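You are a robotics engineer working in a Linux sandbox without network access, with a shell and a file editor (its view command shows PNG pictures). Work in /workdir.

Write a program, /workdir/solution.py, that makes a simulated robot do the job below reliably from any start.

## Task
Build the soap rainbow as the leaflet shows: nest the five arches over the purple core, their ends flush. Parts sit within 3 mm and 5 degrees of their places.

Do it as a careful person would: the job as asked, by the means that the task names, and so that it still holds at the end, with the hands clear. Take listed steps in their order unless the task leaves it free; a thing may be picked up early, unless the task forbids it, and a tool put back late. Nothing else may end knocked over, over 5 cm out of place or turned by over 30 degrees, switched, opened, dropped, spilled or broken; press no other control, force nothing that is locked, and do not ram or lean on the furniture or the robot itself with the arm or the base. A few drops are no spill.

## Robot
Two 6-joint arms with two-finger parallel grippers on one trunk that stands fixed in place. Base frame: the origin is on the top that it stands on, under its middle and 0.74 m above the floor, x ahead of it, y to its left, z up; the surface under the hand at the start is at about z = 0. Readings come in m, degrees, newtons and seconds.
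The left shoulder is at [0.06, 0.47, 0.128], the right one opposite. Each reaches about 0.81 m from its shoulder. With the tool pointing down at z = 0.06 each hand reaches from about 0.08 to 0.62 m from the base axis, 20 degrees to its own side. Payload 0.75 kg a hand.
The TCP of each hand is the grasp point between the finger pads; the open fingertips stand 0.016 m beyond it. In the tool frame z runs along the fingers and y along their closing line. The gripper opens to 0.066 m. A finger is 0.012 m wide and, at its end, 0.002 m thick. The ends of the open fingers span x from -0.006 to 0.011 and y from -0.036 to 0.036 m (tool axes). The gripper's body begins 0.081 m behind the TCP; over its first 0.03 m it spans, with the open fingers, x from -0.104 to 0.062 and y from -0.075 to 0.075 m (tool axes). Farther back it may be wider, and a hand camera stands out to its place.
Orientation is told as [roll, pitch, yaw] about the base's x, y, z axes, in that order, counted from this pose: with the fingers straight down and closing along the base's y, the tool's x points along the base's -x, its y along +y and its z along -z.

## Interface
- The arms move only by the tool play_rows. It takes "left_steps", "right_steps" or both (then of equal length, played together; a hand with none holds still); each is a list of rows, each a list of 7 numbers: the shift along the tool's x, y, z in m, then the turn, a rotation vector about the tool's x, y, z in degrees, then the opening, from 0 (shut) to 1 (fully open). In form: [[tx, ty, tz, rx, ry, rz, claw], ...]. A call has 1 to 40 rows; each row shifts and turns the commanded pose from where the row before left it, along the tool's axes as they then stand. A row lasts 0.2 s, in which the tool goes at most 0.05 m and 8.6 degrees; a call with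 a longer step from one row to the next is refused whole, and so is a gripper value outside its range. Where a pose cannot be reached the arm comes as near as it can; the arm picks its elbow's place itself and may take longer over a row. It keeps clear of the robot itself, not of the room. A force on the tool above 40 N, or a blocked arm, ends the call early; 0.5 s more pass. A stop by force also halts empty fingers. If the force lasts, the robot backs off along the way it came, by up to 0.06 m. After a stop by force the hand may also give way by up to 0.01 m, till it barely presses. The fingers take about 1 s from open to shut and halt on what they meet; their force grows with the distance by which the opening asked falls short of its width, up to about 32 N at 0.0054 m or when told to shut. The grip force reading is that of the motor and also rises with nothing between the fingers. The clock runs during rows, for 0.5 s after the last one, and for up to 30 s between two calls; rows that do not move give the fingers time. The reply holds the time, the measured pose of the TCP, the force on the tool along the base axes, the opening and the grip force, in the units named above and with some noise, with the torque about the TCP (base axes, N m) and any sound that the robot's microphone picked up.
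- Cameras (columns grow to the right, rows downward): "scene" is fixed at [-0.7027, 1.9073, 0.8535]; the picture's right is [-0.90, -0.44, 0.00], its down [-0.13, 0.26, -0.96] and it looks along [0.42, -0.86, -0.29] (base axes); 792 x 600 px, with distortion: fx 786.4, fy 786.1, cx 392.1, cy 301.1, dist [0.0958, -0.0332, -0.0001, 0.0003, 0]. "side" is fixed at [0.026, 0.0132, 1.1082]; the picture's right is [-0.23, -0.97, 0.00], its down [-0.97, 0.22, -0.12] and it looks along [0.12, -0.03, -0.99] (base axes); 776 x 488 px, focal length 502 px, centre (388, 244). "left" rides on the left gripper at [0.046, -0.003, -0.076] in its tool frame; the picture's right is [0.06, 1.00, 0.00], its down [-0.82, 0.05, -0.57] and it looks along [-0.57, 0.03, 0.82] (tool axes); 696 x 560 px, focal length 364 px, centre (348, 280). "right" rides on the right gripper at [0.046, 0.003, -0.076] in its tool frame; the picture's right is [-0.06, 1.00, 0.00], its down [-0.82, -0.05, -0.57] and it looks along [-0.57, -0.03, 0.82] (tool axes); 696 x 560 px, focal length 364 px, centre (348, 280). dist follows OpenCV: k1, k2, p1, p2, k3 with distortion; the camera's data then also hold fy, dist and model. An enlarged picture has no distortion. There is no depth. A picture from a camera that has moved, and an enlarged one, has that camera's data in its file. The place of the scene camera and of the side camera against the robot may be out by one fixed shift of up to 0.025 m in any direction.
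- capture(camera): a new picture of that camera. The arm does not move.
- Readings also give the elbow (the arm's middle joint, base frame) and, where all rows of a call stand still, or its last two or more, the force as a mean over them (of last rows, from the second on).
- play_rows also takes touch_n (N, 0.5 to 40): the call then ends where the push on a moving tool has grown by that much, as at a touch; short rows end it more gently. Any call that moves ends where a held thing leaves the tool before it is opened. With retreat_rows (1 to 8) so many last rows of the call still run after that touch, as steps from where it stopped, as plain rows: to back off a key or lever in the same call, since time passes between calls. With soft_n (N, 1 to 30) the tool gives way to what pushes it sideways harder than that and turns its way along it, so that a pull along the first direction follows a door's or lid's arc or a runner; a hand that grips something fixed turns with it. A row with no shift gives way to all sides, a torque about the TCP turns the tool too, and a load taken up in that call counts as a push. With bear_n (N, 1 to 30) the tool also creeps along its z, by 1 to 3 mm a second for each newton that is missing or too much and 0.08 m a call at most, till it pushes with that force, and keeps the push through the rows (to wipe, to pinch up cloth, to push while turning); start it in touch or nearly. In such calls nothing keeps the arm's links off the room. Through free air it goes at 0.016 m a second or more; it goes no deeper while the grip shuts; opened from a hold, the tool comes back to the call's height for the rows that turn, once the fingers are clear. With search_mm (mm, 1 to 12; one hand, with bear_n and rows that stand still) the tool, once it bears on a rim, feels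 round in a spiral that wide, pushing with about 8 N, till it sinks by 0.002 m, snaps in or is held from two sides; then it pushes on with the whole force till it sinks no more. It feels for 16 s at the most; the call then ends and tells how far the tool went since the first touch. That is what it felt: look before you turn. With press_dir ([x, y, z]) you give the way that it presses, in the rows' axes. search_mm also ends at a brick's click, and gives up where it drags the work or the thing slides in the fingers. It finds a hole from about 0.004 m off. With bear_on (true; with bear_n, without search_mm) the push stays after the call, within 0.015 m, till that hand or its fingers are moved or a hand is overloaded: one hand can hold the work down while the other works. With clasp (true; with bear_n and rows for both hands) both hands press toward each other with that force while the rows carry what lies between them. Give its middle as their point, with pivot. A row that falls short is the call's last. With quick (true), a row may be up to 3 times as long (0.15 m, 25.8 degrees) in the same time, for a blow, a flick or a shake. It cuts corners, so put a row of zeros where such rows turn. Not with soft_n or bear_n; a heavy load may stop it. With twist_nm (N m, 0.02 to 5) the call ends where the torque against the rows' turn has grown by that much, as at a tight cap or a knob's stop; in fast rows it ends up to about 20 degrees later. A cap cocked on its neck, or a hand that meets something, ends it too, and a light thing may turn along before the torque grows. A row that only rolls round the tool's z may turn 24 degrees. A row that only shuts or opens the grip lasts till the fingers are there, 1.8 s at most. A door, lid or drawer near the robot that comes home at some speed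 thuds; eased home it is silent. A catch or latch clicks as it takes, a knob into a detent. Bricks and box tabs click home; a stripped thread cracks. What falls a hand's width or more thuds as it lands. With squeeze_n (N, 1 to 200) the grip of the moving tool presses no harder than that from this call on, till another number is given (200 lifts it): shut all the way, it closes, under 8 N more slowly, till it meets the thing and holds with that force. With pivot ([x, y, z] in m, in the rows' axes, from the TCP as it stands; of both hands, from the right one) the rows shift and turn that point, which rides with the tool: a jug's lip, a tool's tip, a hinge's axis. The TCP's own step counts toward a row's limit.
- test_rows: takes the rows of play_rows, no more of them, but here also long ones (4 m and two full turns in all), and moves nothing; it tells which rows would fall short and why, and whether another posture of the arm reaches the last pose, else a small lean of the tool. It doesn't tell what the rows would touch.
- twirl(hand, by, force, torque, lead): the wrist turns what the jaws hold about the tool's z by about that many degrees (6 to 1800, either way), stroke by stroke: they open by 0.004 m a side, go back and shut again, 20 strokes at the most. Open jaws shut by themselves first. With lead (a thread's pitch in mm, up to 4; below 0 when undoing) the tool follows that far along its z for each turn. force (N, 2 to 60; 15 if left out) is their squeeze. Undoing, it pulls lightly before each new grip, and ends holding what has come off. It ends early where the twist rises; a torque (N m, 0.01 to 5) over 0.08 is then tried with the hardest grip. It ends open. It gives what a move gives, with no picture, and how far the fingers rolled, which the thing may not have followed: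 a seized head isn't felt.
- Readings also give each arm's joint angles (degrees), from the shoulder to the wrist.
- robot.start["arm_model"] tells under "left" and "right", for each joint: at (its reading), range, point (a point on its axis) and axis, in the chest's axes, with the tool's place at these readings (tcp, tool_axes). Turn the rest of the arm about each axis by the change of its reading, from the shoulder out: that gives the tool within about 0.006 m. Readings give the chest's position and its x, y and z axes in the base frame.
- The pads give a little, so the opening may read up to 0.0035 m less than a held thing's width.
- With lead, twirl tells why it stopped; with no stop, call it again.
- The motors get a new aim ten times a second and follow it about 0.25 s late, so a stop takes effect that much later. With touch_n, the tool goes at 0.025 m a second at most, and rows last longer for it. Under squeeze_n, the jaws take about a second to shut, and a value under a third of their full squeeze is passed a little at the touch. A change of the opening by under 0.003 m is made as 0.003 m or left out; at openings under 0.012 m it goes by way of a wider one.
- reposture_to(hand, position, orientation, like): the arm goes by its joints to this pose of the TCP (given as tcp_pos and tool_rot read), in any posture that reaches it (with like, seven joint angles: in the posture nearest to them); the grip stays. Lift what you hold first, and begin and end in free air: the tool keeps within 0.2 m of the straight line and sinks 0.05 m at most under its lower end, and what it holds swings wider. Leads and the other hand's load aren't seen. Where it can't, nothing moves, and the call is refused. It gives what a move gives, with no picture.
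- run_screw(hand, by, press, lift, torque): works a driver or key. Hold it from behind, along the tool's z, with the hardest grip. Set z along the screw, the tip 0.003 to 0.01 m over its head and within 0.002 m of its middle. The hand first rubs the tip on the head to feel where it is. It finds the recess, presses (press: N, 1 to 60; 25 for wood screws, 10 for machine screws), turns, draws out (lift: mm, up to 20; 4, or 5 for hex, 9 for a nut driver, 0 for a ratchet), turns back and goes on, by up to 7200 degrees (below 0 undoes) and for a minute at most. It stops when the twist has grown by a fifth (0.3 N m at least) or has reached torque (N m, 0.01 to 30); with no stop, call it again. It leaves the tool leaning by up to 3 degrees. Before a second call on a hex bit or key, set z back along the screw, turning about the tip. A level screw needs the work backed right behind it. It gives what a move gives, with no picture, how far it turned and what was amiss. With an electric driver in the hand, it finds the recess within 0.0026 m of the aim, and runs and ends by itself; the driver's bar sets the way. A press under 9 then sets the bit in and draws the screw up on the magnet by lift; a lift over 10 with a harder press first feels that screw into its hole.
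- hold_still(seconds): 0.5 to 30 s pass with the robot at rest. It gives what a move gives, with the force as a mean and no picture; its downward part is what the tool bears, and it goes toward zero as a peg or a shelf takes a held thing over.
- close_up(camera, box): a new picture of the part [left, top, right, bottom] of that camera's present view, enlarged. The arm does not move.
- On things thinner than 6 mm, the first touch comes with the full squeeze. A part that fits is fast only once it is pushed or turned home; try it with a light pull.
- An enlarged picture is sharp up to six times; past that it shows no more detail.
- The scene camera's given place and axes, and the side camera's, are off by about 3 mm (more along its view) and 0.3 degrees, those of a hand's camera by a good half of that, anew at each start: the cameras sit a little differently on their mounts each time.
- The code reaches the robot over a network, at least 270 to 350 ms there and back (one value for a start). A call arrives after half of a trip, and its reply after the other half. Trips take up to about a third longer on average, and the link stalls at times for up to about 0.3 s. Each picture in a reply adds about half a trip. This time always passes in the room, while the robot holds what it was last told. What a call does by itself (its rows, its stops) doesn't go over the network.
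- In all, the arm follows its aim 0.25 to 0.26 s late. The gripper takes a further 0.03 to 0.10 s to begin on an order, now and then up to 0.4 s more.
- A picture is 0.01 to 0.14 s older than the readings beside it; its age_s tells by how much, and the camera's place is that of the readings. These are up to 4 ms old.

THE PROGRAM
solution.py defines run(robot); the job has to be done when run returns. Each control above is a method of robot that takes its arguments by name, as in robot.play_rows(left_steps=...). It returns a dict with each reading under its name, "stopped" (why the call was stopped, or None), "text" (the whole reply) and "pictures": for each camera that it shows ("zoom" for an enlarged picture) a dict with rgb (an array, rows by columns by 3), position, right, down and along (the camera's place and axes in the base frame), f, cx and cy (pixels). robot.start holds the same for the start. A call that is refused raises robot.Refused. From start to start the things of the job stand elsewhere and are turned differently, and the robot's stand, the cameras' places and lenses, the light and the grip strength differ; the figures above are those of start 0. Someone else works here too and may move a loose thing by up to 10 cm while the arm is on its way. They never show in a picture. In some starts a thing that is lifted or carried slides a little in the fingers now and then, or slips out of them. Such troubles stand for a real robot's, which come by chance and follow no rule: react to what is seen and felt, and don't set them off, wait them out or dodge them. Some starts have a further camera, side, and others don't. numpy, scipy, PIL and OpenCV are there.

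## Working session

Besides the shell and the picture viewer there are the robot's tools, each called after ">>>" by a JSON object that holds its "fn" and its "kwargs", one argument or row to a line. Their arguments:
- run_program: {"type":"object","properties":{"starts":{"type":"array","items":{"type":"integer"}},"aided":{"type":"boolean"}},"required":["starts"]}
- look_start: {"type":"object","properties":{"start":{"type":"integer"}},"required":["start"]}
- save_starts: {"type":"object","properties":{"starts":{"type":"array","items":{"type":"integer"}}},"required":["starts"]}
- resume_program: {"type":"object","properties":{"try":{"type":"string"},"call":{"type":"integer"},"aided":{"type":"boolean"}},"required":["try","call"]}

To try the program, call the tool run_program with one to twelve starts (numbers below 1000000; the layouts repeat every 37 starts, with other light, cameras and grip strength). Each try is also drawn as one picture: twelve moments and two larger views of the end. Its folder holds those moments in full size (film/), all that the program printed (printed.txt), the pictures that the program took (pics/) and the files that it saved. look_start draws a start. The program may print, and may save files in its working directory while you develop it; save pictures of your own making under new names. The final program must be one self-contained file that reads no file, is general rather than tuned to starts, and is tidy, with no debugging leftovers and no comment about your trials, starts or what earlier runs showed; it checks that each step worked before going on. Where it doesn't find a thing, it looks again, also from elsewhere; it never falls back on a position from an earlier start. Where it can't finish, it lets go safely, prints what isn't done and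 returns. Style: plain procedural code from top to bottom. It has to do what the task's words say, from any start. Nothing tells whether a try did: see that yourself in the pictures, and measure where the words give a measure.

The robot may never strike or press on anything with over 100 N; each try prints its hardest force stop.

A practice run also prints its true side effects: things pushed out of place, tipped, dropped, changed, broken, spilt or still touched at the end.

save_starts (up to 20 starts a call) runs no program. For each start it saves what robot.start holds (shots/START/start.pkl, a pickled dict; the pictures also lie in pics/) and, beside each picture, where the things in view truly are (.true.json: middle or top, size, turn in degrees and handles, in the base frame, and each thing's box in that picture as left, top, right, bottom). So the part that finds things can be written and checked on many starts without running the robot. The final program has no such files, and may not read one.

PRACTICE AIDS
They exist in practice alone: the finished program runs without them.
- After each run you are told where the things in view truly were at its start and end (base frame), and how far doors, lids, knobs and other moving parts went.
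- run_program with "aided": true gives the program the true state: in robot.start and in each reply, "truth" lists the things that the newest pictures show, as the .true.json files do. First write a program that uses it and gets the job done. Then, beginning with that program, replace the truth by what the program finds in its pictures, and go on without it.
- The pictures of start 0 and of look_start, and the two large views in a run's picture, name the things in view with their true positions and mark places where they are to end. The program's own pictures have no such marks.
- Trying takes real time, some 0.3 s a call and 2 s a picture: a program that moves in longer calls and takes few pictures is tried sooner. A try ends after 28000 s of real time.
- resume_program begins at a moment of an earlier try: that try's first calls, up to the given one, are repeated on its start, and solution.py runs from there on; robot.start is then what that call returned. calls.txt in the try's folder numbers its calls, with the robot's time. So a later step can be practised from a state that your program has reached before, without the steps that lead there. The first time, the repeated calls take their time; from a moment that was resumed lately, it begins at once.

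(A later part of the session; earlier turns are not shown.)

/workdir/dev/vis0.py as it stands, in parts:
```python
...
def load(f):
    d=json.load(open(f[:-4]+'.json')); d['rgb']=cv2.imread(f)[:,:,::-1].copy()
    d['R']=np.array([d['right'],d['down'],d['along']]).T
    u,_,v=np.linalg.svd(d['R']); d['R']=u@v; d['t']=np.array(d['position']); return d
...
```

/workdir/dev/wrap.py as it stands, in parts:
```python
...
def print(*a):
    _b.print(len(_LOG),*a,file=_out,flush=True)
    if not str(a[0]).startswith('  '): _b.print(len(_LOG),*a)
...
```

>>> {"fn": "run_program", "kwargs": {
  "starts": [224,225,226,227,228,229,230,231,232,233,234,235]
}}

```text
start 224: the program ran to its end; ended at 1068 s after 353 calls; force stops 0; side effects: none; picture: runs/032_start224/film.png
truly, at the start (base frame, m): blue soap arch middle [0.374, -0.357, 0.013], turned -141.0 degrees; green soap arch middle [0.113, -0.316, 0.017], turned -78.0 degrees; yellow soap arch middle [0.091, -0.11, 0.02], turned -113.0 degrees; orange soap arch middle [0.251, -0.405, 0.024], turned -160.0 degrees; red soap arch middle [0.27, -0.006, 0.027], turned 145.0 degrees; green letter block middle [0.315, 0.35, 0.021], turned -90.0 degrees; purple letter block middle [0.315, 0.32, 0.021], turned -90.0 degrees; stamp leaflet middle [0.529, 0.26, 0.133], turned -90.0 degrees; orange letter block middle [0.315, 0.29, 0.021], turned -90.0 degrees; blue letter block middle [0.315, 0.26, 0.021], turned -90.0 degrees; letter rack middle [0.315, 0.26, 0.006], turned -90.0 degrees; rainbow mould middle [0.24, -0.2, 0.02], turned -90.0 degrees; yellow letter block middle [0.315, 0.23, 0.021], turned -90.0 degrees; red letter block middle [0.315, 0.2, 0.021], turned -90.0 degrees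; soap stamp body middle [0.217, 0.26, 0.02], turned -90.0 degrees; teal letter block middle [0.315, 0.17, 0.021], turned -90.0 degrees
truly, at the end (base frame, m): blue soap arch middle [0.239, -0.199, 0.033], turned -90.0 degrees; green soap arch middle [0.239, -0.198, 0.037], turned -90.0 degrees; yellow soap arch middle [0.239, -0.198, 0.04], turned -90.0 degrees; orange soap arch middle [0.239, -0.198, 0.044], turned -90.0 degrees; red soap arch middle [0.24, -0.199, 0.047], turned 89.0 degrees; green letter block middle [0.315, 0.35, 0.021], turned -90.0 degrees; purple letter block middle [0.315, 0.32, 0.021], turned -90.0 degrees; orange letter block middle [0.315, 0.29, 0.021], turned -90.0 degrees; blue letter block middle [0.315, 0.26, 0.021], turned -90.0 degrees; soap stamp body middle [0.217, 0.26, 0.02], turned -90.0 degrees; letter rack middle [0.315, 0.26, 0.006], turned -90.0 degrees; yellow letter block middle [0.315, 0.23, 0.021], turned -90.0 degrees; rainbow mould middle [0.24, -0.199, 0.02], turned -90.0 degrees; red letter block middle [0.315, 0.2, 0.021], turned -90.0 degrees; teal letter block middle [0.315, 0.17, 0.021], turned -90.0 degrees; stamp leaflet middle [0.529, 0.26, 0.133], turned -90.0 degrees
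The rainbow is built.

start 225: the program ran to its end; ended at 752 s after 246 calls; force stops 0; side effects: none; picture: runs/032_start225/film.png
truly, at the start (base frame, m): blue soap arch middle [0.326, -0.293, 0.013], turned 106.0 degrees; green soap arch middle [0.101, -0.001, 0.017], turned -145.0 degrees; yellow soap arch middle [0.343, -0.157, 0.02], turned -89.0 degrees; orange soap arch middle [0.161, -0.259, 0.024], turned 157.0 degrees; red soap arch middle [0.358, -0.037, 0.027], turned 43.0 degrees; stamp leaflet middle [0.529, 0.36, 0.133], turned -90.0 degrees; green letter block middle [0.315, 0.45, 0.021], turned -90.0 degrees; purple letter block middle [0.315, 0.42, 0.021], turned -90.0 degrees; orange letter block middle [0.315, 0.39, 0.021], turned -90.0 degrees; blue letter block middle [0.315, 0.36, 0.021], turned -90.0 degrees; letter rack middle [0.315, 0.36, 0.006], turned -90.0 degrees; yellow letter block middle [0.315, 0.33, 0.021], turned -90.0 degrees; red letter block middle [0.315, 0.3, 0.021], turned -90.0 degrees; teal letter block middle [0.315, 0.27, 0.021], turned -90.0 degrees; soap stamp body middle [0.217, 0.36, 0.02], turned -90.0 degrees; rainbow leaflet middle [0.523, -0.151, 0.133], turned -90.0 degrees
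truly, at the end (base frame, m): blue soap arch middle [0.24, -0.101, 0.033], turned 90.0 degrees; green soap arch middle [0.24, -0.101, 0.037], turned -90.0 degrees; yellow soap arch middle [0.239, -0.1, 0.04], turned -90.0 degrees; orange soap arch middle [0.239, -0.1, 0.044], turned 90.0 degrees; red soap arch middle [0.241, -0.1, 0.047], turned 90.0 degrees; orange letter block middle [0.315, 0.39, 0.021], turned -90.0 degrees; purple letter block middle [0.315, 0.42, 0.021], turned -90.0 degrees; blue letter block middle [0.315, 0.36, 0.021], turned -90.0 degrees; green letter block middle [0.315, 0.45, 0.021], turned -90.0 degrees; yellow letter block middle [0.315, 0.33, 0.021], turned -90.0 degrees; soap stamp body middle [0.217, 0.36, 0.02], turned -90.0 degrees; letter rack middle [0.315, 0.36, 0.006], turned -90.0 degrees; red letter block middle [0.315, 0.3, 0.021], turned -90.0 degrees; teal letter block middle [0.315, 0.27, 0.021], turned -90.0 degrees; stamp leaflet middle [0.529, 0.36, 0.133], turned -90.0 degrees; clamp frame middle [0.29, 0.188, 0.004], turned 0.0 degrees
A move was cut short: stopped in row 7 (right hand): the held thing left the tool; the commanded pose is now the measured one
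The red arch is not where it should be; looking for it.
The rainbow is built.

start 226: the program ran to its end; ended at 782 s after 236 calls; force stops 0; side effects: none; picture: runs/032_start226/film.png
truly, at the start (base frame, m): blue soap arch middle [0.357, -0.22, 0.013], turned -175.0 degrees; green soap arch middle [0.184, 0.059, 0.017], turned -118.0 degrees; yellow soap arch middle [0.088, -0.133, 0.02], turned -94.0 degrees; orange soap arch middle [0.283, -0.328, 0.024], turned -79.0 degrees; red soap arch middle [0.291, 0.088, 0.027], turned 176.0 degrees; rainbow mould middle [0.24, -0.1, 0.02], turned -90.0 degrees; clamp frame middle [0.29, 0.188, 0.004], turned 0.0 degrees; teal letter block middle [0.315, 0.27, 0.021], turned -90.0 degrees; rainbow leaflet middle [0.561, -0.097, 0.133], turned -87.0 degrees; red letter block middle [0.315, 0.3, 0.021], turned -90.0 degrees; letter rack middle [0.315, 0.36, 0.006], turned -90.0 degrees; soap stamp body middle [0.217, 0.36, 0.02], turned -90.0 degrees; stamp leaflet middle [0.529, 0.36, 0.133], turned -90.0 degrees
truly, at the end (base frame, m): blue soap arch middle [0.239, -0.099, 0.033], turned -90.0 degrees; green soap arch middle [0.24, -0.099, 0.037], turned -90.0 degrees; yellow soap arch middle [0.239, -0.099, 0.04], turned -90.0 degrees; orange soap arch middle [0.239, -0.099, 0.044], turned -90.0 degrees; red soap arch middle [0.239, -0.099, 0.047], turned 90.0 degrees; soap stamp body middle [0.217, 0.36, 0.02], turned -90.0 degrees; letter rack middle [0.315, 0.36, 0.006], turned -90.0 degrees; red letter block middle [0.315, 0.3, 0.021], turned -90.0 degrees; teal letter block middle [0.315, 0.27, 0.021], turned -90.0 degrees; stamp leaflet middle [0.529, 0.36, 0.133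], turned -90.0 degrees; clamp frame middle [0.29, 0.188, 0.004], turned 0.0 degrees; rainbow mould middle [0.239, -0.1, 0.02], turned -90.0 degrees; rainbow leaflet middle [0.561, -0.097, 0.133], turned -87.0 degrees
The rainbow is built.

start 227: the program ran to its end; ended at 627 s after 195 calls; force stops 0; side effects: none; picture: runs/032_start227/film.png
truly, at the start (base frame, m): blue soap arch middle [0.367, -0.247, 0.013], turned -2.0 degrees; green soap arch middle [0.378, -0.067, 0.017], turned -110.0 degrees; yellow soap arch middle [0.328, 0.052, 0.02], turned 10.0 degrees; orange soap arch middle [0.236, -0.258, 0.024], turned 172.0 degrees; red soap arch middle [0.231, 0.051, 0.027], turned -98.0 degrees; rainbow mould middle [0.24, -0.1, 0.02], turned -90.0 degrees; clamp frame middle [0.29, 0.188, 0.004], turned 0.0 degrees; rainbow leaflet middle [0.569, -0.161, 0.133], turned -89.0 degrees; teal letter block middle [0.315, 0.27, 0.021], turned -90.0 degrees; red letter block middle [0.315, 0.3, 0.021], turned -90.0 degrees; letter rack middle [0.315, 0.36, 0.006], turned -90.0 degrees; soap stamp body middle [0.217, 0.36, 0.02], turned -90.0 degrees; stamp leaflet middle [0.529, 0.36, 0.133], turned -90.0 degrees
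truly, at the end (base frame, m): blue soap arch middle [0.241, -0.099, 0.033], turned -90.0 degrees; green soap arch middle [0.24, -0.098, 0.037], turned -90.0 degrees; yellow soap arch middle [0.239, -0.098, 0.04], turned 90.0 degrees; orange soap arch middle [0.24, -0.099, 0.044], turned 90.0 degrees; red soap arch middle [0.24, -0.099, 0.047], turned -90.0 degrees; purple letter block middle [0.315, 0.42, 0.021], turned -90.0 degrees; green letter block middle [0.315, 0.45, 0.021], turned -90.0 degrees; soap stamp body middle [0.217, 0.36, 0.02], turned -90.0 degrees; letter rack middle [0.315, 0.36, 0.006], turned -90.0 degrees; red letter block middle [0.315, 0.3, 0.021], turned -90.0 degrees; teal letter block middle [0.315, 0.27, 0.021], turned -90.0 degrees; stamp leaflet middle [0.529, 0.36, 0.133], turned -90.0 degrees; clamp frame middle [0.29, 0.188, 0.004], turned 0.0 degrees; rainbow mould middle [0.24, -0.099, 0.02], turned -90.0 degrees; rainbow leaflet middle [0.569, -0.161, 0.133], turned -89.0 degrees
The rainbow is built.

start 228: the program ran to its end; ended at 697 s after 219 calls; force stops 0; side effects: none; picture: runs/032_start228/film.png
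truly, at the start (base frame, m): blue soap arch middle [0.194, -0.216, 0.013], turned -134.0 degrees; green soap arch middle [0.191, 0.051, 0.017], turned -79.0 degrees; yellow soap arch middle [0.286, 0.038, 0.02], turned -180.0 degrees; orange soap arch middle [0.335, -0.195, 0.024], turned -89.0 degrees; red soap arch middle [0.384, 0.032, 0.027], turned 57.0 degrees; clamp frame middle [0.29, 0.188, 0.004], turned 0.0 degrees; rainbow mould middle [0.24, -0.1, 0.02], turned -90.0 degrees; teal letter block middle [0.315, 0.27, 0.021], turned -90.0 degrees; red letter block middle [0.315, 0.3, 0.021], turned -90.0 degrees; yellow letter block middle [0.315, 0.33, 0.021], turned -90.0 degrees; blue letter block middle [0.315, 0.36, 0.021], turned -90.0 degrees; rainbow leaflet middle [0.554, -0.204, 0.133], turned -87.0 degrees; letter rack middle [0.315, 0.36, 0.006], turned -90.0 degrees; stamp leaflet middle [0.529, 0.36, 0.133], turned -90.0 degrees; soap stamp body middle [0.217, 0.36, 0.02], turned -90.0 degrees
truly, at the end (base frame, m): blue soap arch middle [0.239, -0.099, 0.033], turned -90.0 degrees; green soap arch middle [0.239, -0.099, 0.037], turned 90.0 degrees; yellow soap arch middle [0.239, -0.1, 0.04], turned -91.0 degrees; orange soap arch middle [0.24, -0.1, 0.044], turned -91.0 degrees; red soap arch middle [0.241, -0.1, 0.047], turned 90.0 degrees; blue letter block middle [0.315, 0.36, 0.021], turned -90.0 degrees; yellow letter block middle [0.315, 0.33, 0.021], turned -90.0 degrees; soap stamp body middle [0.217, 0.36, 0.02], turned -90.0 degrees; letter rack middle [0.315, 0.36, 0.006], turned -90.0 degrees; red letter block middle [0.315, 0.3, 0.021], turned -90.0 degrees; teal letter block middle [0.315, 0.27, 0.021], turned -90.0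 degrees; stamp leaflet middle [0.529, 0.36, 0.133], turned -90.0 degrees; clamp frame middle [0.29, 0.188, 0.004], turned 0.0 degrees; rainbow mould middle [0.24, -0.099, 0.02], turned -90.0 degrees; rainbow leaflet middle [0.554, -0.204, 0.133], turned -87.0 degrees
The rainbow is built.

start 229: the program ran to its end; ended at 699 s after 233 calls; force stops 0; side effects: none; picture: runs/032_start229/film.png
truly, at the start (base frame, m): blue soap arch middle [0.097, -0.003, 0.013], turned 117.0 degrees; green soap arch middle [0.105, 0.12, 0.017], turned -146.0 degrees; yellow soap arch middle [0.359, -0.101, 0.02], turned 77.0 degrees; orange soap arch middle [0.357, -0.316, 0.024], turned -117.0 degrees; red soap arch middle [0.12, -0.113, 0.027], turned 47.0 degrees; green letter block middle [0.315, 0.45, 0.021], turned -90.0 degrees; purple letter block middle [0.315, 0.42, 0.021], turned -90.0 degrees; stamp leaflet middle [0.529, 0.36, 0.133], turned -90.0 degrees; orange letter block middle [0.315, 0.39, 0.021], turned -90.0 degrees; blue letter block middle [0.315, 0.36, 0.021], turned -90.0 degrees; letter rack middle [0.315, 0.36, 0.006], turned -90.0 degrees; yellow letter block middle [0.315, 0.33, 0.021], turned -90.0 degrees; red letter block middle [0.315, 0.3, 0.021], turned -90.0 degrees; teal letter block middle [0.315, 0.27, 0.021], turned -90.0 degrees; soap stamp body middle [0.217, 0.36, 0.02], turned -90.0 degrees; clamp frame middle [0.29, 0.188, 0.004], turned 0.0 degrees
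truly, at the end (base frame, m): blue soap arch middle [0.24, -0.099, 0.033], turned 90.0 degrees; green soap arch middle [0.239, -0.098, 0.037], turned -90.0 degrees; yellow soap arch middle [0.24, -0.098, 0.04], turned 89.0 degrees; orange soap arch middle [0.239, -0.098, 0.044], turned -90.0 degrees; red soap arch middle [0.239, -0.099, 0.047], turned 90.0 degrees; orange letter block middle [0.315, 0.39, 0.021], turned -90.0 degrees; purple letter block middle [0.315, 0.42, 0.021], turned -90.0 degrees; blue letter block middle [0.315, 0.36, 0.021], turned -90.0 degrees; green letter block middle [0.315, 0.45, 0.021], turned -90.0 degrees; yellow letter block middle [0.315, 0.33, 0.021], turned -90.0 degrees; soap stamp body middle [0.217, 0.36, 0.02], turned -90.0 degrees; letter rack middle [0.315, 0.36, 0.006], turned -90.0 degrees; red letter block middle [0.315, 0.3, 0.021], turned -90.0 degrees; teal letter block middle [0.315, 0.27, 0.021], turned -90.0 degrees; stamp leaflet middle [0.529, 0.36, 0.133], turned -90.0 degrees; clamp frame middle [0.29, 0.188, 0.004], turned 0.0 degrees
The rainbow is built.

start 230: the program ran to its end; ended at 957 s after 291 calls; force stops 0; side effects: none; picture: runs/032_start230/film.png
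truly, at the start (base frame, m): blue soap arch middle [0.135, -0.198, 0.013], turned -32.0 degrees; green soap arch middle [0.245, 0.129, 0.017], turned 1.0 degrees; yellow soap arch middle [0.336, -0.375, 0.02], turned -165.0 degrees; orange soap arch middle [0.182, -0.288, 0.024], turned 166.0 degrees; red soap arch middle [0.106, -0.018, 0.027], turned -4.0 degrees; stamp leaflet middle [0.529, 0.36, 0.133], turned -90.0 degrees; green letter block middle [0.315, 0.45, 0.021], turned -90.0 degrees; purple letter block middle [0.315, 0.42, 0.021], turned -90.0 degrees; orange letter block middle [0.315, 0.39, 0.021], turned -90.0 degrees; blue letter block middle [0.315, 0.36, 0.021], turned -90.0 degrees; letter rack middle [0.315, 0.36, 0.006], turned -90.0 degrees; yellow letter block middle [0.315, 0.33, 0.021], turned -90.0 degrees; red letter block middle [0.315, 0.3, 0.021], turned -90.0 degrees; teal letter block middle [0.315, 0.27, 0.021], turned -90.0 degrees; soap stamp body middle [0.217, 0.36, 0.02], turned -90.0 degrees; rainbow mould middle [0.24, -0.1, 0.02], turned -90.0 degrees
truly, at the end (base frame, m): blue soap arch middle [0.238, -0.1, 0.033], turned 90.0 degrees; green soap arch middle [0.238, -0.1, 0.037], turned 90.0 degrees; yellow soap arch middle [0.238, -0.099, 0.04], turned -90.0 degrees; orange soap arch middle [0.238, -0.099, 0.044], turned 90.0 degrees; red soap arch middle [0.239, -0.1, 0.048], turned 90.0 degrees; orange letter block middle [0.315, 0.39, 0.021], turned -90.0 degrees; blue letter block middle [0.315, 0.36, 0.021], turned -90.0 degrees; purple letter block middle [0.315, 0.42, 0.021], turned -90.0 degrees; yellow letter block middle [0.315, 0.33, 0.021], turned -90.0 degrees; green letter block middle [0.315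, 0.45, 0.021], turned -90.0 degrees; soap stamp body middle [0.217, 0.36, 0.02], turned -90.0 degrees; letter rack middle [0.315, 0.36, 0.006], turned -90.0 degrees; red letter block middle [0.315, 0.3, 0.021], turned -90.0 degrees; teal letter block middle [0.315, 0.27, 0.021], turned -90.0 degrees; stamp leaflet middle [0.529, 0.36, 0.133], turned -90.0 degrees; clamp frame middle [0.29, 0.188, 0.004], turned 0.0 degrees
A move was cut short: stopped in row 8 (right hand): the held thing left the tool; the commanded pose is now the measured one
The green arch is not where it should be; looking for it.
The rainbow is built.

start 231: the program ran to its end; ended at 889 s after 283 calls; force stops 0; side effects: none; picture: runs/032_start231/film.png
truly, at the start (base frame, m): blue soap arch middle [0.075, -0.118, 0.013], turned -18.0 degrees; green soap arch middle [0.379, -0.004, 0.017], turned -171.0 degrees; yellow soap arch middle [0.124, -0.029, 0.02], turned 163.0 degrees; orange soap arch middle [0.348, -0.177, 0.024], turned -73.0 degrees; red soap arch middle [0.163, 0.1, 0.027], turned 22.0 degrees; clamp frame middle [0.29, 0.188, 0.004], turned 0.0 degrees; rainbow mould middle [0.24, -0.1, 0.02], turned -90.0 degrees; teal letter block middle [0.315, 0.27, 0.021], turned -90.0 degrees; rainbow leaflet middle [0.526, -0.148, 0.133], turned -92.0 degrees; red letter block middle [0.315, 0.3, 0.021], turned -90.0 degrees; letter rack middle [0.315, 0.36, 0.006], turned -90.0 degrees; stamp leaflet middle [0.529, 0.36, 0.133], turned -90.0 degrees; soap stamp body middle [0.217, 0.36, 0.02], turned -90.0 degrees
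truly, at the end (base frame, m): blue soap arch middle [0.24, -0.101, 0.033], turned 90.0 degrees; green soap arch middle [0.239, -0.102, 0.037], turned 90.0 degrees; yellow soap arch middle [0.24, -0.101, 0.04], turned -90.0 degrees; orange soap arch middle [0.24, -0.101, 0.044], turned -90.0 degrees; red soap arch middle [0.24, -0.101, 0.047], turned 90.0 degrees; soap stamp body middle [0.217, 0.36, 0.02], turned -90.0 degrees; stamp leaflet middle [0.529, 0.36, 0.133], turned -90.0 degrees; clamp frame middle [0.29, 0.188, 0.004], turned 0.0 degrees; rainbow mould middle [0.239, -0.101, 0.02], turned -90.0 degrees; rainbow leaflet middle [0.526, -0.148, 0.133], turned -92.0 degrees
The blue arch is not where it should be; looking for it.
The yellow arch is not where it should be; looking for it.
The rainbow is built.

start 232: the program ran to its end; ended at 689 s after 209 calls; force stops 0; side effects: none; picture: runs/032_start232/film.png
truly, at the start (base frame, m): blue soap arch middle [0.269, -0.235, 0.013], turned 4.0 degrees; green soap arch middle [0.2, 0.073, 0.017], turned 61.0 degrees; yellow soap arch middle [0.173, -0.321, 0.02], turned -116.0 degrees; orange soap arch middle [0.393, -0.097, 0.024], turned 3.0 degrees; red soap arch middle [0.308, 0.089, 0.027], turned 75.0 degrees; rainbow mould middle [0.24, -0.1, 0.02], turned -90.0 degrees; clamp frame middle [0.29, 0.188, 0.004], turned 0.0 degrees; rainbow leaflet middle [0.561, -0.105, 0.133], turned -90.0 degrees; teal letter block middle [0.315, 0.27, 0.021], turned -90.0 degrees; blue letter block middle [0.315, 0.36, 0.021], turned -90.0 degrees; letter rack middle [0.315, 0.36, 0.006], turned -90.0 degrees; soap stamp body middle [0.217, 0.36, 0.02], turned -90.0 degrees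; orange letter block middle [0.315, 0.39, 0.021], turned -90.0 degrees; stamp leaflet middle [0.529, 0.36, 0.133], turned -90.0 degrees
truly, at the end (base frame, m): blue soap arch middle [0.238, -0.099, 0.033], turned 90.0 degrees; green soap arch middle [0.24, -0.099, 0.037], turned 90.0 degrees; yellow soap arch middle [0.239, -0.098, 0.04], turned -90.0 degrees; orange soap arch middle [0.24, -0.098, 0.044], turned -90.0 degrees; red soap arch middle [0.24, -0.098, 0.047], turned 90.0 degrees; orange letter block middle [0.315, 0.39, 0.021], turned -90.0 degrees; purple letter block middle [0.315, 0.42, 0.021], turned -90.0 degrees; blue letter block middle [0.315, 0.36, 0.021], turned -90.0 degrees; green letter block middle [0.315, 0.45, 0.021], turned -90.0 degrees; soap stamp body middle [0.217, 0.36, 0.02], turned -90.0 degrees; letter rack middle [0.315, 0.36, 0.006], turned -90.0 degrees; teal letter block middle [0.315, 0.27, 0.021], turned -90.0 degrees; stamp leaflet middle [0.529, 0.36, 0.133], turned -90.0 degrees; clamp frame middle [0.29, 0.188, 0.004], turned 0.0 degrees; rainbow mould middle [0.239, -0.099, 0.02], turned -90.0 degrees; rainbow leaflet middle [0.561, -0.105, 0.133], turned -90.0 degrees
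The rainbow is built.

start 233: the program ran to its end; ended at 781 s after 247 calls; force stops 0; side effects: none; picture: runs/032_start233/film.png
truly, at the start (base frame, m): blue soap arch middle [0.353, -0.085, 0.013], turned -178.0 degrees; green soap arch middle [0.365, 0.036, 0.017], turned -10.0 degrees; yellow soap arch middle [0.296, -0.235, 0.02], turned 72.0 degrees; orange soap arch middle [0.327, -0.349, 0.024], turned 96.0 degrees; red soap arch middle [0.257, 0.072, 0.027], turned 144.0 degrees; rainbow mould middle [0.24, -0.1, 0.02], turned -90.0 degrees; clamp frame middle [0.29, 0.188, 0.004], turned 0.0 degrees; rainbow leaflet middle [0.524, -0.162, 0.133], turned -94.0 degrees; teal letter block middle [0.315, 0.27, 0.021], turned -90.0 degrees; letter rack middle [0.315, 0.36, 0.006], turned -90.0 degrees; soap stamp body middle [0.217, 0.36, 0.02], turned -90.0 degrees; stamp leaflet middle [0.529, 0.36, 0.133], turned -90.0 degrees
truly, at the end (base frame, m): blue soap arch middle [0.238, -0.1, 0.033], turned 90.0 degrees; green soap arch middle [0.238, -0.1, 0.037], turned -90.0 degrees; yellow soap arch middle [0.238, -0.099, 0.04], turned 90.0 degrees; orange soap arch middle [0.238, -0.1, 0.044], turned 90.0 degrees; red soap arch middle [0.238, -0.1, 0.047], turned -90.0 degrees; soap stamp body middle [0.217, 0.36, 0.02], turned -90.0 degrees; letter rack middle [0.315, 0.36, 0.006], turned -90.0 degrees; teal letter block middle [0.315, 0.27, 0.021], turned -90.0 degrees; stamp leaflet middle [0.529, 0.36, 0.133], turned -90.0 degrees; clamp frame middle [0.29, 0.188, 0.004], turned 0.0 degrees; rainbow mould middle [0.239, -0.101, 0.02], turned -90.0 degrees; rainbow leaflet middle [0.524, -0.162, 0.133],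 turned -94.0 degrees
A move was cut short: stopped in row 18 (right hand): the held thing left the tool; the commanded pose is now the measured one
The blue arch is not where it should be; looking for it.
The rainbow is built.

start 234: the program ran to its end; ended at 582 s after 200 calls; force stops 0; side effects: none; picture: runs/032_start234/film.png
truly, at the start (base frame, m): blue soap arch middle [0.098, -0.04, 0.013], turned 85.0 degrees; green soap arch middle [0.389, 0.021, 0.017], turned -72.0 degrees; yellow soap arch middle [0.147, -0.299, 0.02], turned -121.0 degrees; orange soap arch middle [0.368, -0.11, 0.024], turned 109.0 degrees; red soap arch middle [0.104, -0.143, 0.027], turned 61.0 degrees; green letter block middle [0.315, 0.4, 0.021], turned -90.0 degrees; purple letter block middle [0.315, 0.37, 0.021], turned -90.0 degrees; stamp leaflet middle [0.529, 0.31, 0.133], turned -90.0 degrees; orange letter block middle [0.315, 0.34, 0.021], turned -90.0 degrees; blue letter block middle [0.315, 0.31, 0.021], turned -90.0 degrees; letter rack middle [0.315, 0.31, 0.006], turned -90.0 degrees; yellow letter block middle [0.315, 0.28, 0.021], turned -90.0 degrees; red letter block middle [0.315, 0.25, 0.021], turned -90.0 degrees; soap stamp body middle [0.217, 0.31, 0.02], turned -90.0 degrees; teal letter block middle [0.315, 0.22, 0.021], turned -90.0 degrees; rainbow mould middle [0.24, -0.15, 0.02], turned -90.0 degrees
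truly, at the end (base frame, m): blue soap arch middle [0.239, -0.149, 0.033], turned 89.0 degrees; green soap arch middle [0.24, -0.149, 0.037], turned -91.0 degrees; yellow soap arch middle [0.24, -0.149, 0.04], turned -91.0 degrees; orange soap arch middle [0.24, -0.149, 0.044], turned 90.0 degrees; red soap arch middle [0.24, -0.149, 0.047], turned 90.0 degrees; green letter block middle [0.315, 0.4, 0.021], turned -90.0 degrees; purple letter block middle [0.315, 0.37, 0.021], turned -90.0 degrees; orange letter block middle [0.315, 0.34, 0.021], turned -90.0 degrees; blue letter block middle [0.315, 0.31, 0.021], turned -90.0 degrees; soap stamp body middle [0.217, 0.31, 0.02], turned -90.0 degrees; yellow letter block middle [0.315, 0.28, 0.021], turned -90.0 degrees; letter rack middle [0.315, 0.31, 0.006], turned -90.0 degrees; red letter block middle [0.315, 0.25, 0.021], turned -90.0 degrees; teal letter block middle [0.315, 0.22, 0.021], turned -90.0 degrees; stamp leaflet middle [0.529, 0.31, 0.133], turned -90.0 degrees; rainbow mould middle [0.24, -0.15, 0.02], turned -90.0 degrees
The rainbow is built.

start 235: the program ran to its end; ended at 718 s after 238 calls; force stops 0; side effects: none; picture: runs/032_start235/film.png
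truly, at the start (base frame, m): blue soap arch middle [0.124, -0.081, 0.013], turned -73.0 degrees; green soap arch middle [0.109, -0.173, 0.017], turned -82.0 degrees; yellow soap arch middle [0.174, -0.249, 0.02], turned -161.0 degrees; orange soap arch middle [0.295, 0.071, 0.024], turned -130.0 degrees; red soap arch middle [0.398, -0.192, 0.027], turned -63.0 degrees; stamp leaflet middle [0.529, 0.36, 0.133], turned -90.0 degrees; green letter block middle [0.315, 0.45, 0.021], turned -90.0 degrees; purple letter block middle [0.315, 0.42, 0.021], turned -90.0 degrees; orange letter block middle [0.315, 0.39, 0.021], turned -90.0 degrees; blue letter block middle [0.315, 0.36, 0.021], turned -90.0 degrees; yellow letter block middle [0.315, 0.33, 0.021], turned -90.0 degrees; letter rack middle [0.315, 0.36, 0.006], turned -90.0 degrees; red letter block middle [0.315, 0.3, 0.021], turned -90.0 degrees; teal letter block middle [0.315, 0.27, 0.021], turned -90.0 degrees; soap stamp body middle [0.217, 0.36, 0.02], turned -90.0 degrees; rainbow leaflet middle [0.566, -0.14, 0.133], turned -94.0 degrees
truly, at the end (base frame, m): blue soap arch middle [0.24, -0.099, 0.033], turned 90.0 degrees; green soap arch middle [0.239, -0.099, 0.037], turned -90.0 degrees; yellow soap arch middle [0.239, -0.099, 0.04], turned -90.0 degrees; orange soap arch middle [0.24, -0.099, 0.044], turned -90.0 degrees; red soap arch middle [0.24, -0.099, 0.048], turned -90.0 degrees; orange letter block middle [0.315, 0.39, 0.021], turned -90.0 degrees; purple letter block middle [0.315, 0.42, 0.021], turned -90.0 degrees; blue letter block middle [0.315, 0.36, 0.021], turned -90.0 degrees; green letter block middle [0.315, 0.45, 0.021], turned -90.0 degrees; yellow letter block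 middle [0.315, 0.33, 0.021], turned -90.0 degrees; soap stamp body middle [0.217, 0.36, 0.02], turned -90.0 degrees; letter rack middle [0.315, 0.36, 0.006], turned -90.0 degrees; red letter block middle [0.315, 0.3, 0.021], turned -90.0 degrees; teal letter block middle [0.315, 0.27, 0.021], turned -90.0 degrees; stamp leaflet middle [0.529, 0.36, 0.133], turned -90.0 degrees; clamp frame middle [0.29, 0.188, 0.004], turned 0.0 degrees
The rainbow is built.
```

View /workdir/runs/032_start224/film.png

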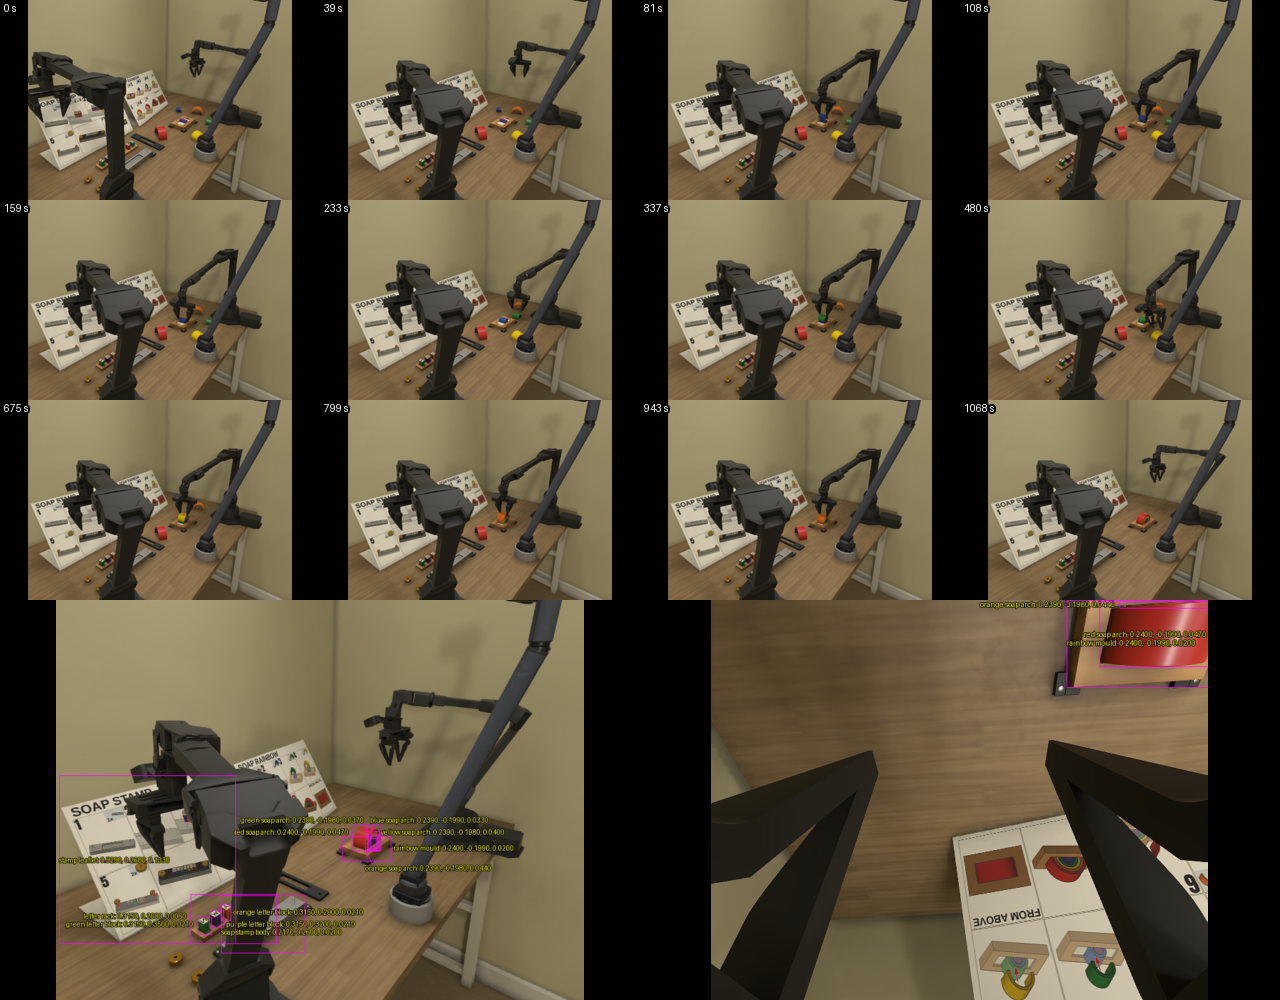

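>>> {"fn": "run_program", "kwargs": {
  "starts": [236]
}}

```text
start 236: the program ran to its end; ended at 563 s after 202 calls; force stops 0; side effects: none; picture: runs/033_start236/film.png
truly, at the start (base frame, m): blue soap arch middle [0.283, -0.254, 0.013], turned -167.0 degrees; green soap arch middle [0.27, 0.09, 0.017], turned 78.0 degrees; yellow soap arch middle [0.137, -0.185, 0.02], turned 123.0 degrees; orange soap arch middle [0.247, -0.374, 0.024], turned 89.0 degrees; red soap arch middle [0.357, -0.091, 0.027], turned 48.0 degrees; stamp leaflet middle [0.529, 0.36, 0.133], turned -90.0 degrees; green letter block middle [0.315, 0.45, 0.021], turned -90.0 degrees; purple letter block middle [0.315, 0.42, 0.021], turned -90.0 degrees; orange letter block middle [0.315, 0.39, 0.021], turned -90.0 degrees; blue letter block middle [0.315, 0.36, 0.021], turned -90.0 degrees; yellow letter block middle [0.315, 0.33, 0.021], turned -90.0 degrees; letter rack middle [0.315, 0.36, 0.006], turned -90.0 degrees; red letter block middle [0.315, 0.3, 0.021], turned -90.0 degrees; teal letter block middle [0.315, 0.27, 0.021], turned -90.0 degrees; soap stamp body middle [0.217, 0.36, 0.02], turned -90.0 degrees; rainbow leaflet middle [0.549, -0.17, 0.133], turned -87.0 degrees
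truly, at the end (base frame, m): blue soap arch middle [0.241, -0.099, 0.033], turned -90.0 degrees; green soap arch middle [0.239, -0.098, 0.037], turned 90.0 degrees; yellow soap arch middle [0.24, -0.098, 0.04], turned 90.0 degrees; orange soap arch middle [0.24, -0.099, 0.044], turned 90.0 degrees; red soap arch middle [0.241, -0.099, 0.047], turned 90.0 degrees; orange letter block middle [0.315, 0.39, 0.021], turned -90.0 degrees; purple letter block middle [0.315, 0.42, 0.021], turned -90.0 degrees; blue letter block middle [0.315, 0.36, 0.021], turned -90.0 degrees; green letter block middle [0.315, 0.45, 0.021], turned -90.0 degrees; yellow letter block middle [0.315, 0.33, 0.021], turned -90.0 degrees; soap stamp body middle [0.217, 0.36, 0.02], turned -90.0 degrees; letter rack middle [0.315, 0.36, 0.006], turned -90.0 degrees; red letter block middle [0.315, 0.3, 0.021], turned -90.0 degrees; teal letter block middle [0.315, 0.27, 0.021], turned -90.0 degrees; stamp leaflet middle [0.529, 0.36, 0.133], turned -90.0 degrees; clamp frame middle [0.29, 0.188, 0.004], turned 0.0 degrees
The orange arch is not where it should be; looking for it.
The rainbow is built.
```

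```bash
cd /workdir && for r in runs/029_* runs/031_* runs/032_* runs/033_*; do echo "${r##*start} slips=$(grep -c 'left the tool' $r/printed.txt) relook=$(grep -c 'looking for it' $r/printed.txt) reach=$(grep -c 'out of reach' $r/printed.txt) built=$(grep -c 'is built' $r/printed.txt) $(cmp -s $r/solution.py solution.py && echo same)"; done | awk '{split($2,a,"=");split($3,b,"=");split($4,c,"=");split($5,d,"="); s+=a[2]; if(a[2]>0)n++; r+=b[2]; o+=c[2]; k+=d[2]; t++; if($6=="same")m++} END{print "tries",t,"built",k,"same file",m,"slips",s,"in",n,"tries; relooks",r,"reach",o}'; ls runs/032_start224/pics | grep png | tr '\n' ' ' | cut -c1-1800
```

```text
tries 37 built 37 same file 37 slips 20 in 11 tries; relooks 29 reach 1
000_left.png 000_right.png 000_scene.png 000_side.png 004_right.png 006_right.png 008_right.png 009_right.png 012_right.png 014_right.png 017_right.png 019_right.png 021_right.png 024_right.png 026_right.png 029_right.png 031_right.png 036_right.png 041_right.png 044_right.png 046_right.png 054_right.png 059_right.png 062_right.png 065_right.png 068_right.png 071_right.png 074_right.png 077_right.png 079_right.png 082_right.png 084_right.png 088_right.png 092_right.png 096_right.png 101_right.png 103_right.png 107_right.png 117_right.png 121_right.png 123_right.png 126_right.png 128_right.png 134_right.png 136_right.png 139_right.png 141_right.png 144_right.png 147_right.png 150_right.png 152_right.png 154_right.png 157_right.png 159_right.png 161_right.png 164_right.png 167_right.png 171_right.png 175_right.png 177_right.png 179_right.png 185_right.png 187_right.png 189_right.png 192_right.png 194_right.png 196_right.png 198_right.png 201_right.png 204_right.png 208_right.png 213_right.png 215_right.png 223_right.png 227_right.png 229_right.png 231_right.png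 235_right.png 245_right.png 251_right.png 253_right.png 255_right.png 261_right.png 263_right.png 265_right.png 270_right.png 272_right.png 275_right.png 279_right.png 282_right.png 284_right.png 286_right.png 289_right.png 292_right.png 296_right.png 299_right.png 303_right.png 306_right.png 308_right.png 314_right.png 316_right.png 319_right.png 321_right.png 323_right.png 325_right.png 327_right.png 329_right.png 332_right.png 337_right.png 340_right.png 342_right.png 344_right.png 348_right.png 350_right.png 355_right.png 357_right.png 359_right.png 361_right.png 363_right.png 365_right.png 368_right.png 371_right.png 375_right.png 380_right.png 383_right.png 386_right.png 391_right.png 394_right.png 396_right.
```

```bash
cd /workdir && python3 - <<'E'
import json,glob,numpy as np
out=[]
for f in sorted(glob.glob('runs/032_start224/pics/*_right.json'))[1:]:
    d=json.load(open(f)); n=int(f.split('/')[-1][:3])
    if n>=240: out.append('%d:%s'%(n,','.join('%.0f'%(x*1e3) for x in d['position'])))
print('  '.join(out))
E
```

```text
245:136,-51,210  251:134,-54,152  253:136,-55,120  255:136,-54,120  261:234,-240,181  263:234,-244,154  265:234,-246,154  270:234,-244,154  272:233,-244,155  275:233,-245,154  279:233,-245,154  282:233,-246,153  284:233,-244,140  286:234,-250,136  289:235,-252,134  292:234,-261,172  296:212,-415,220  299:236,-492,220  303:238,-498,160  306:238,-497,128  308:239,-497,128  314:235,-242,193  316:234,-244,160  319:234,-241,160  321:233,-242,161  323:233,-243,161  325:234,-241,148  327:234,-244,145  329:233,-248,143  332:234,-254,182  337:211,-240,235  340:219,-234,181  342:219,-233,149  344:219,-233,150  348:233,-238,194  350:233,-240,161  355:233,-241,161  357:232,-241,162  359:233,-241,162  361:234,-239,162  363:233,-240,162  365:232,-240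,162  368:232,-240,149  371:230,-243,189  375:295,-32,223  380:300,-28,163  383:300,-30,132  386:300,-30,133  391:232,-242,207  394:232,-242,168  396:232,-240,168  398:232,-239,156  401:232,-246,153  403:232,-249,152  406:230,-252,192
```

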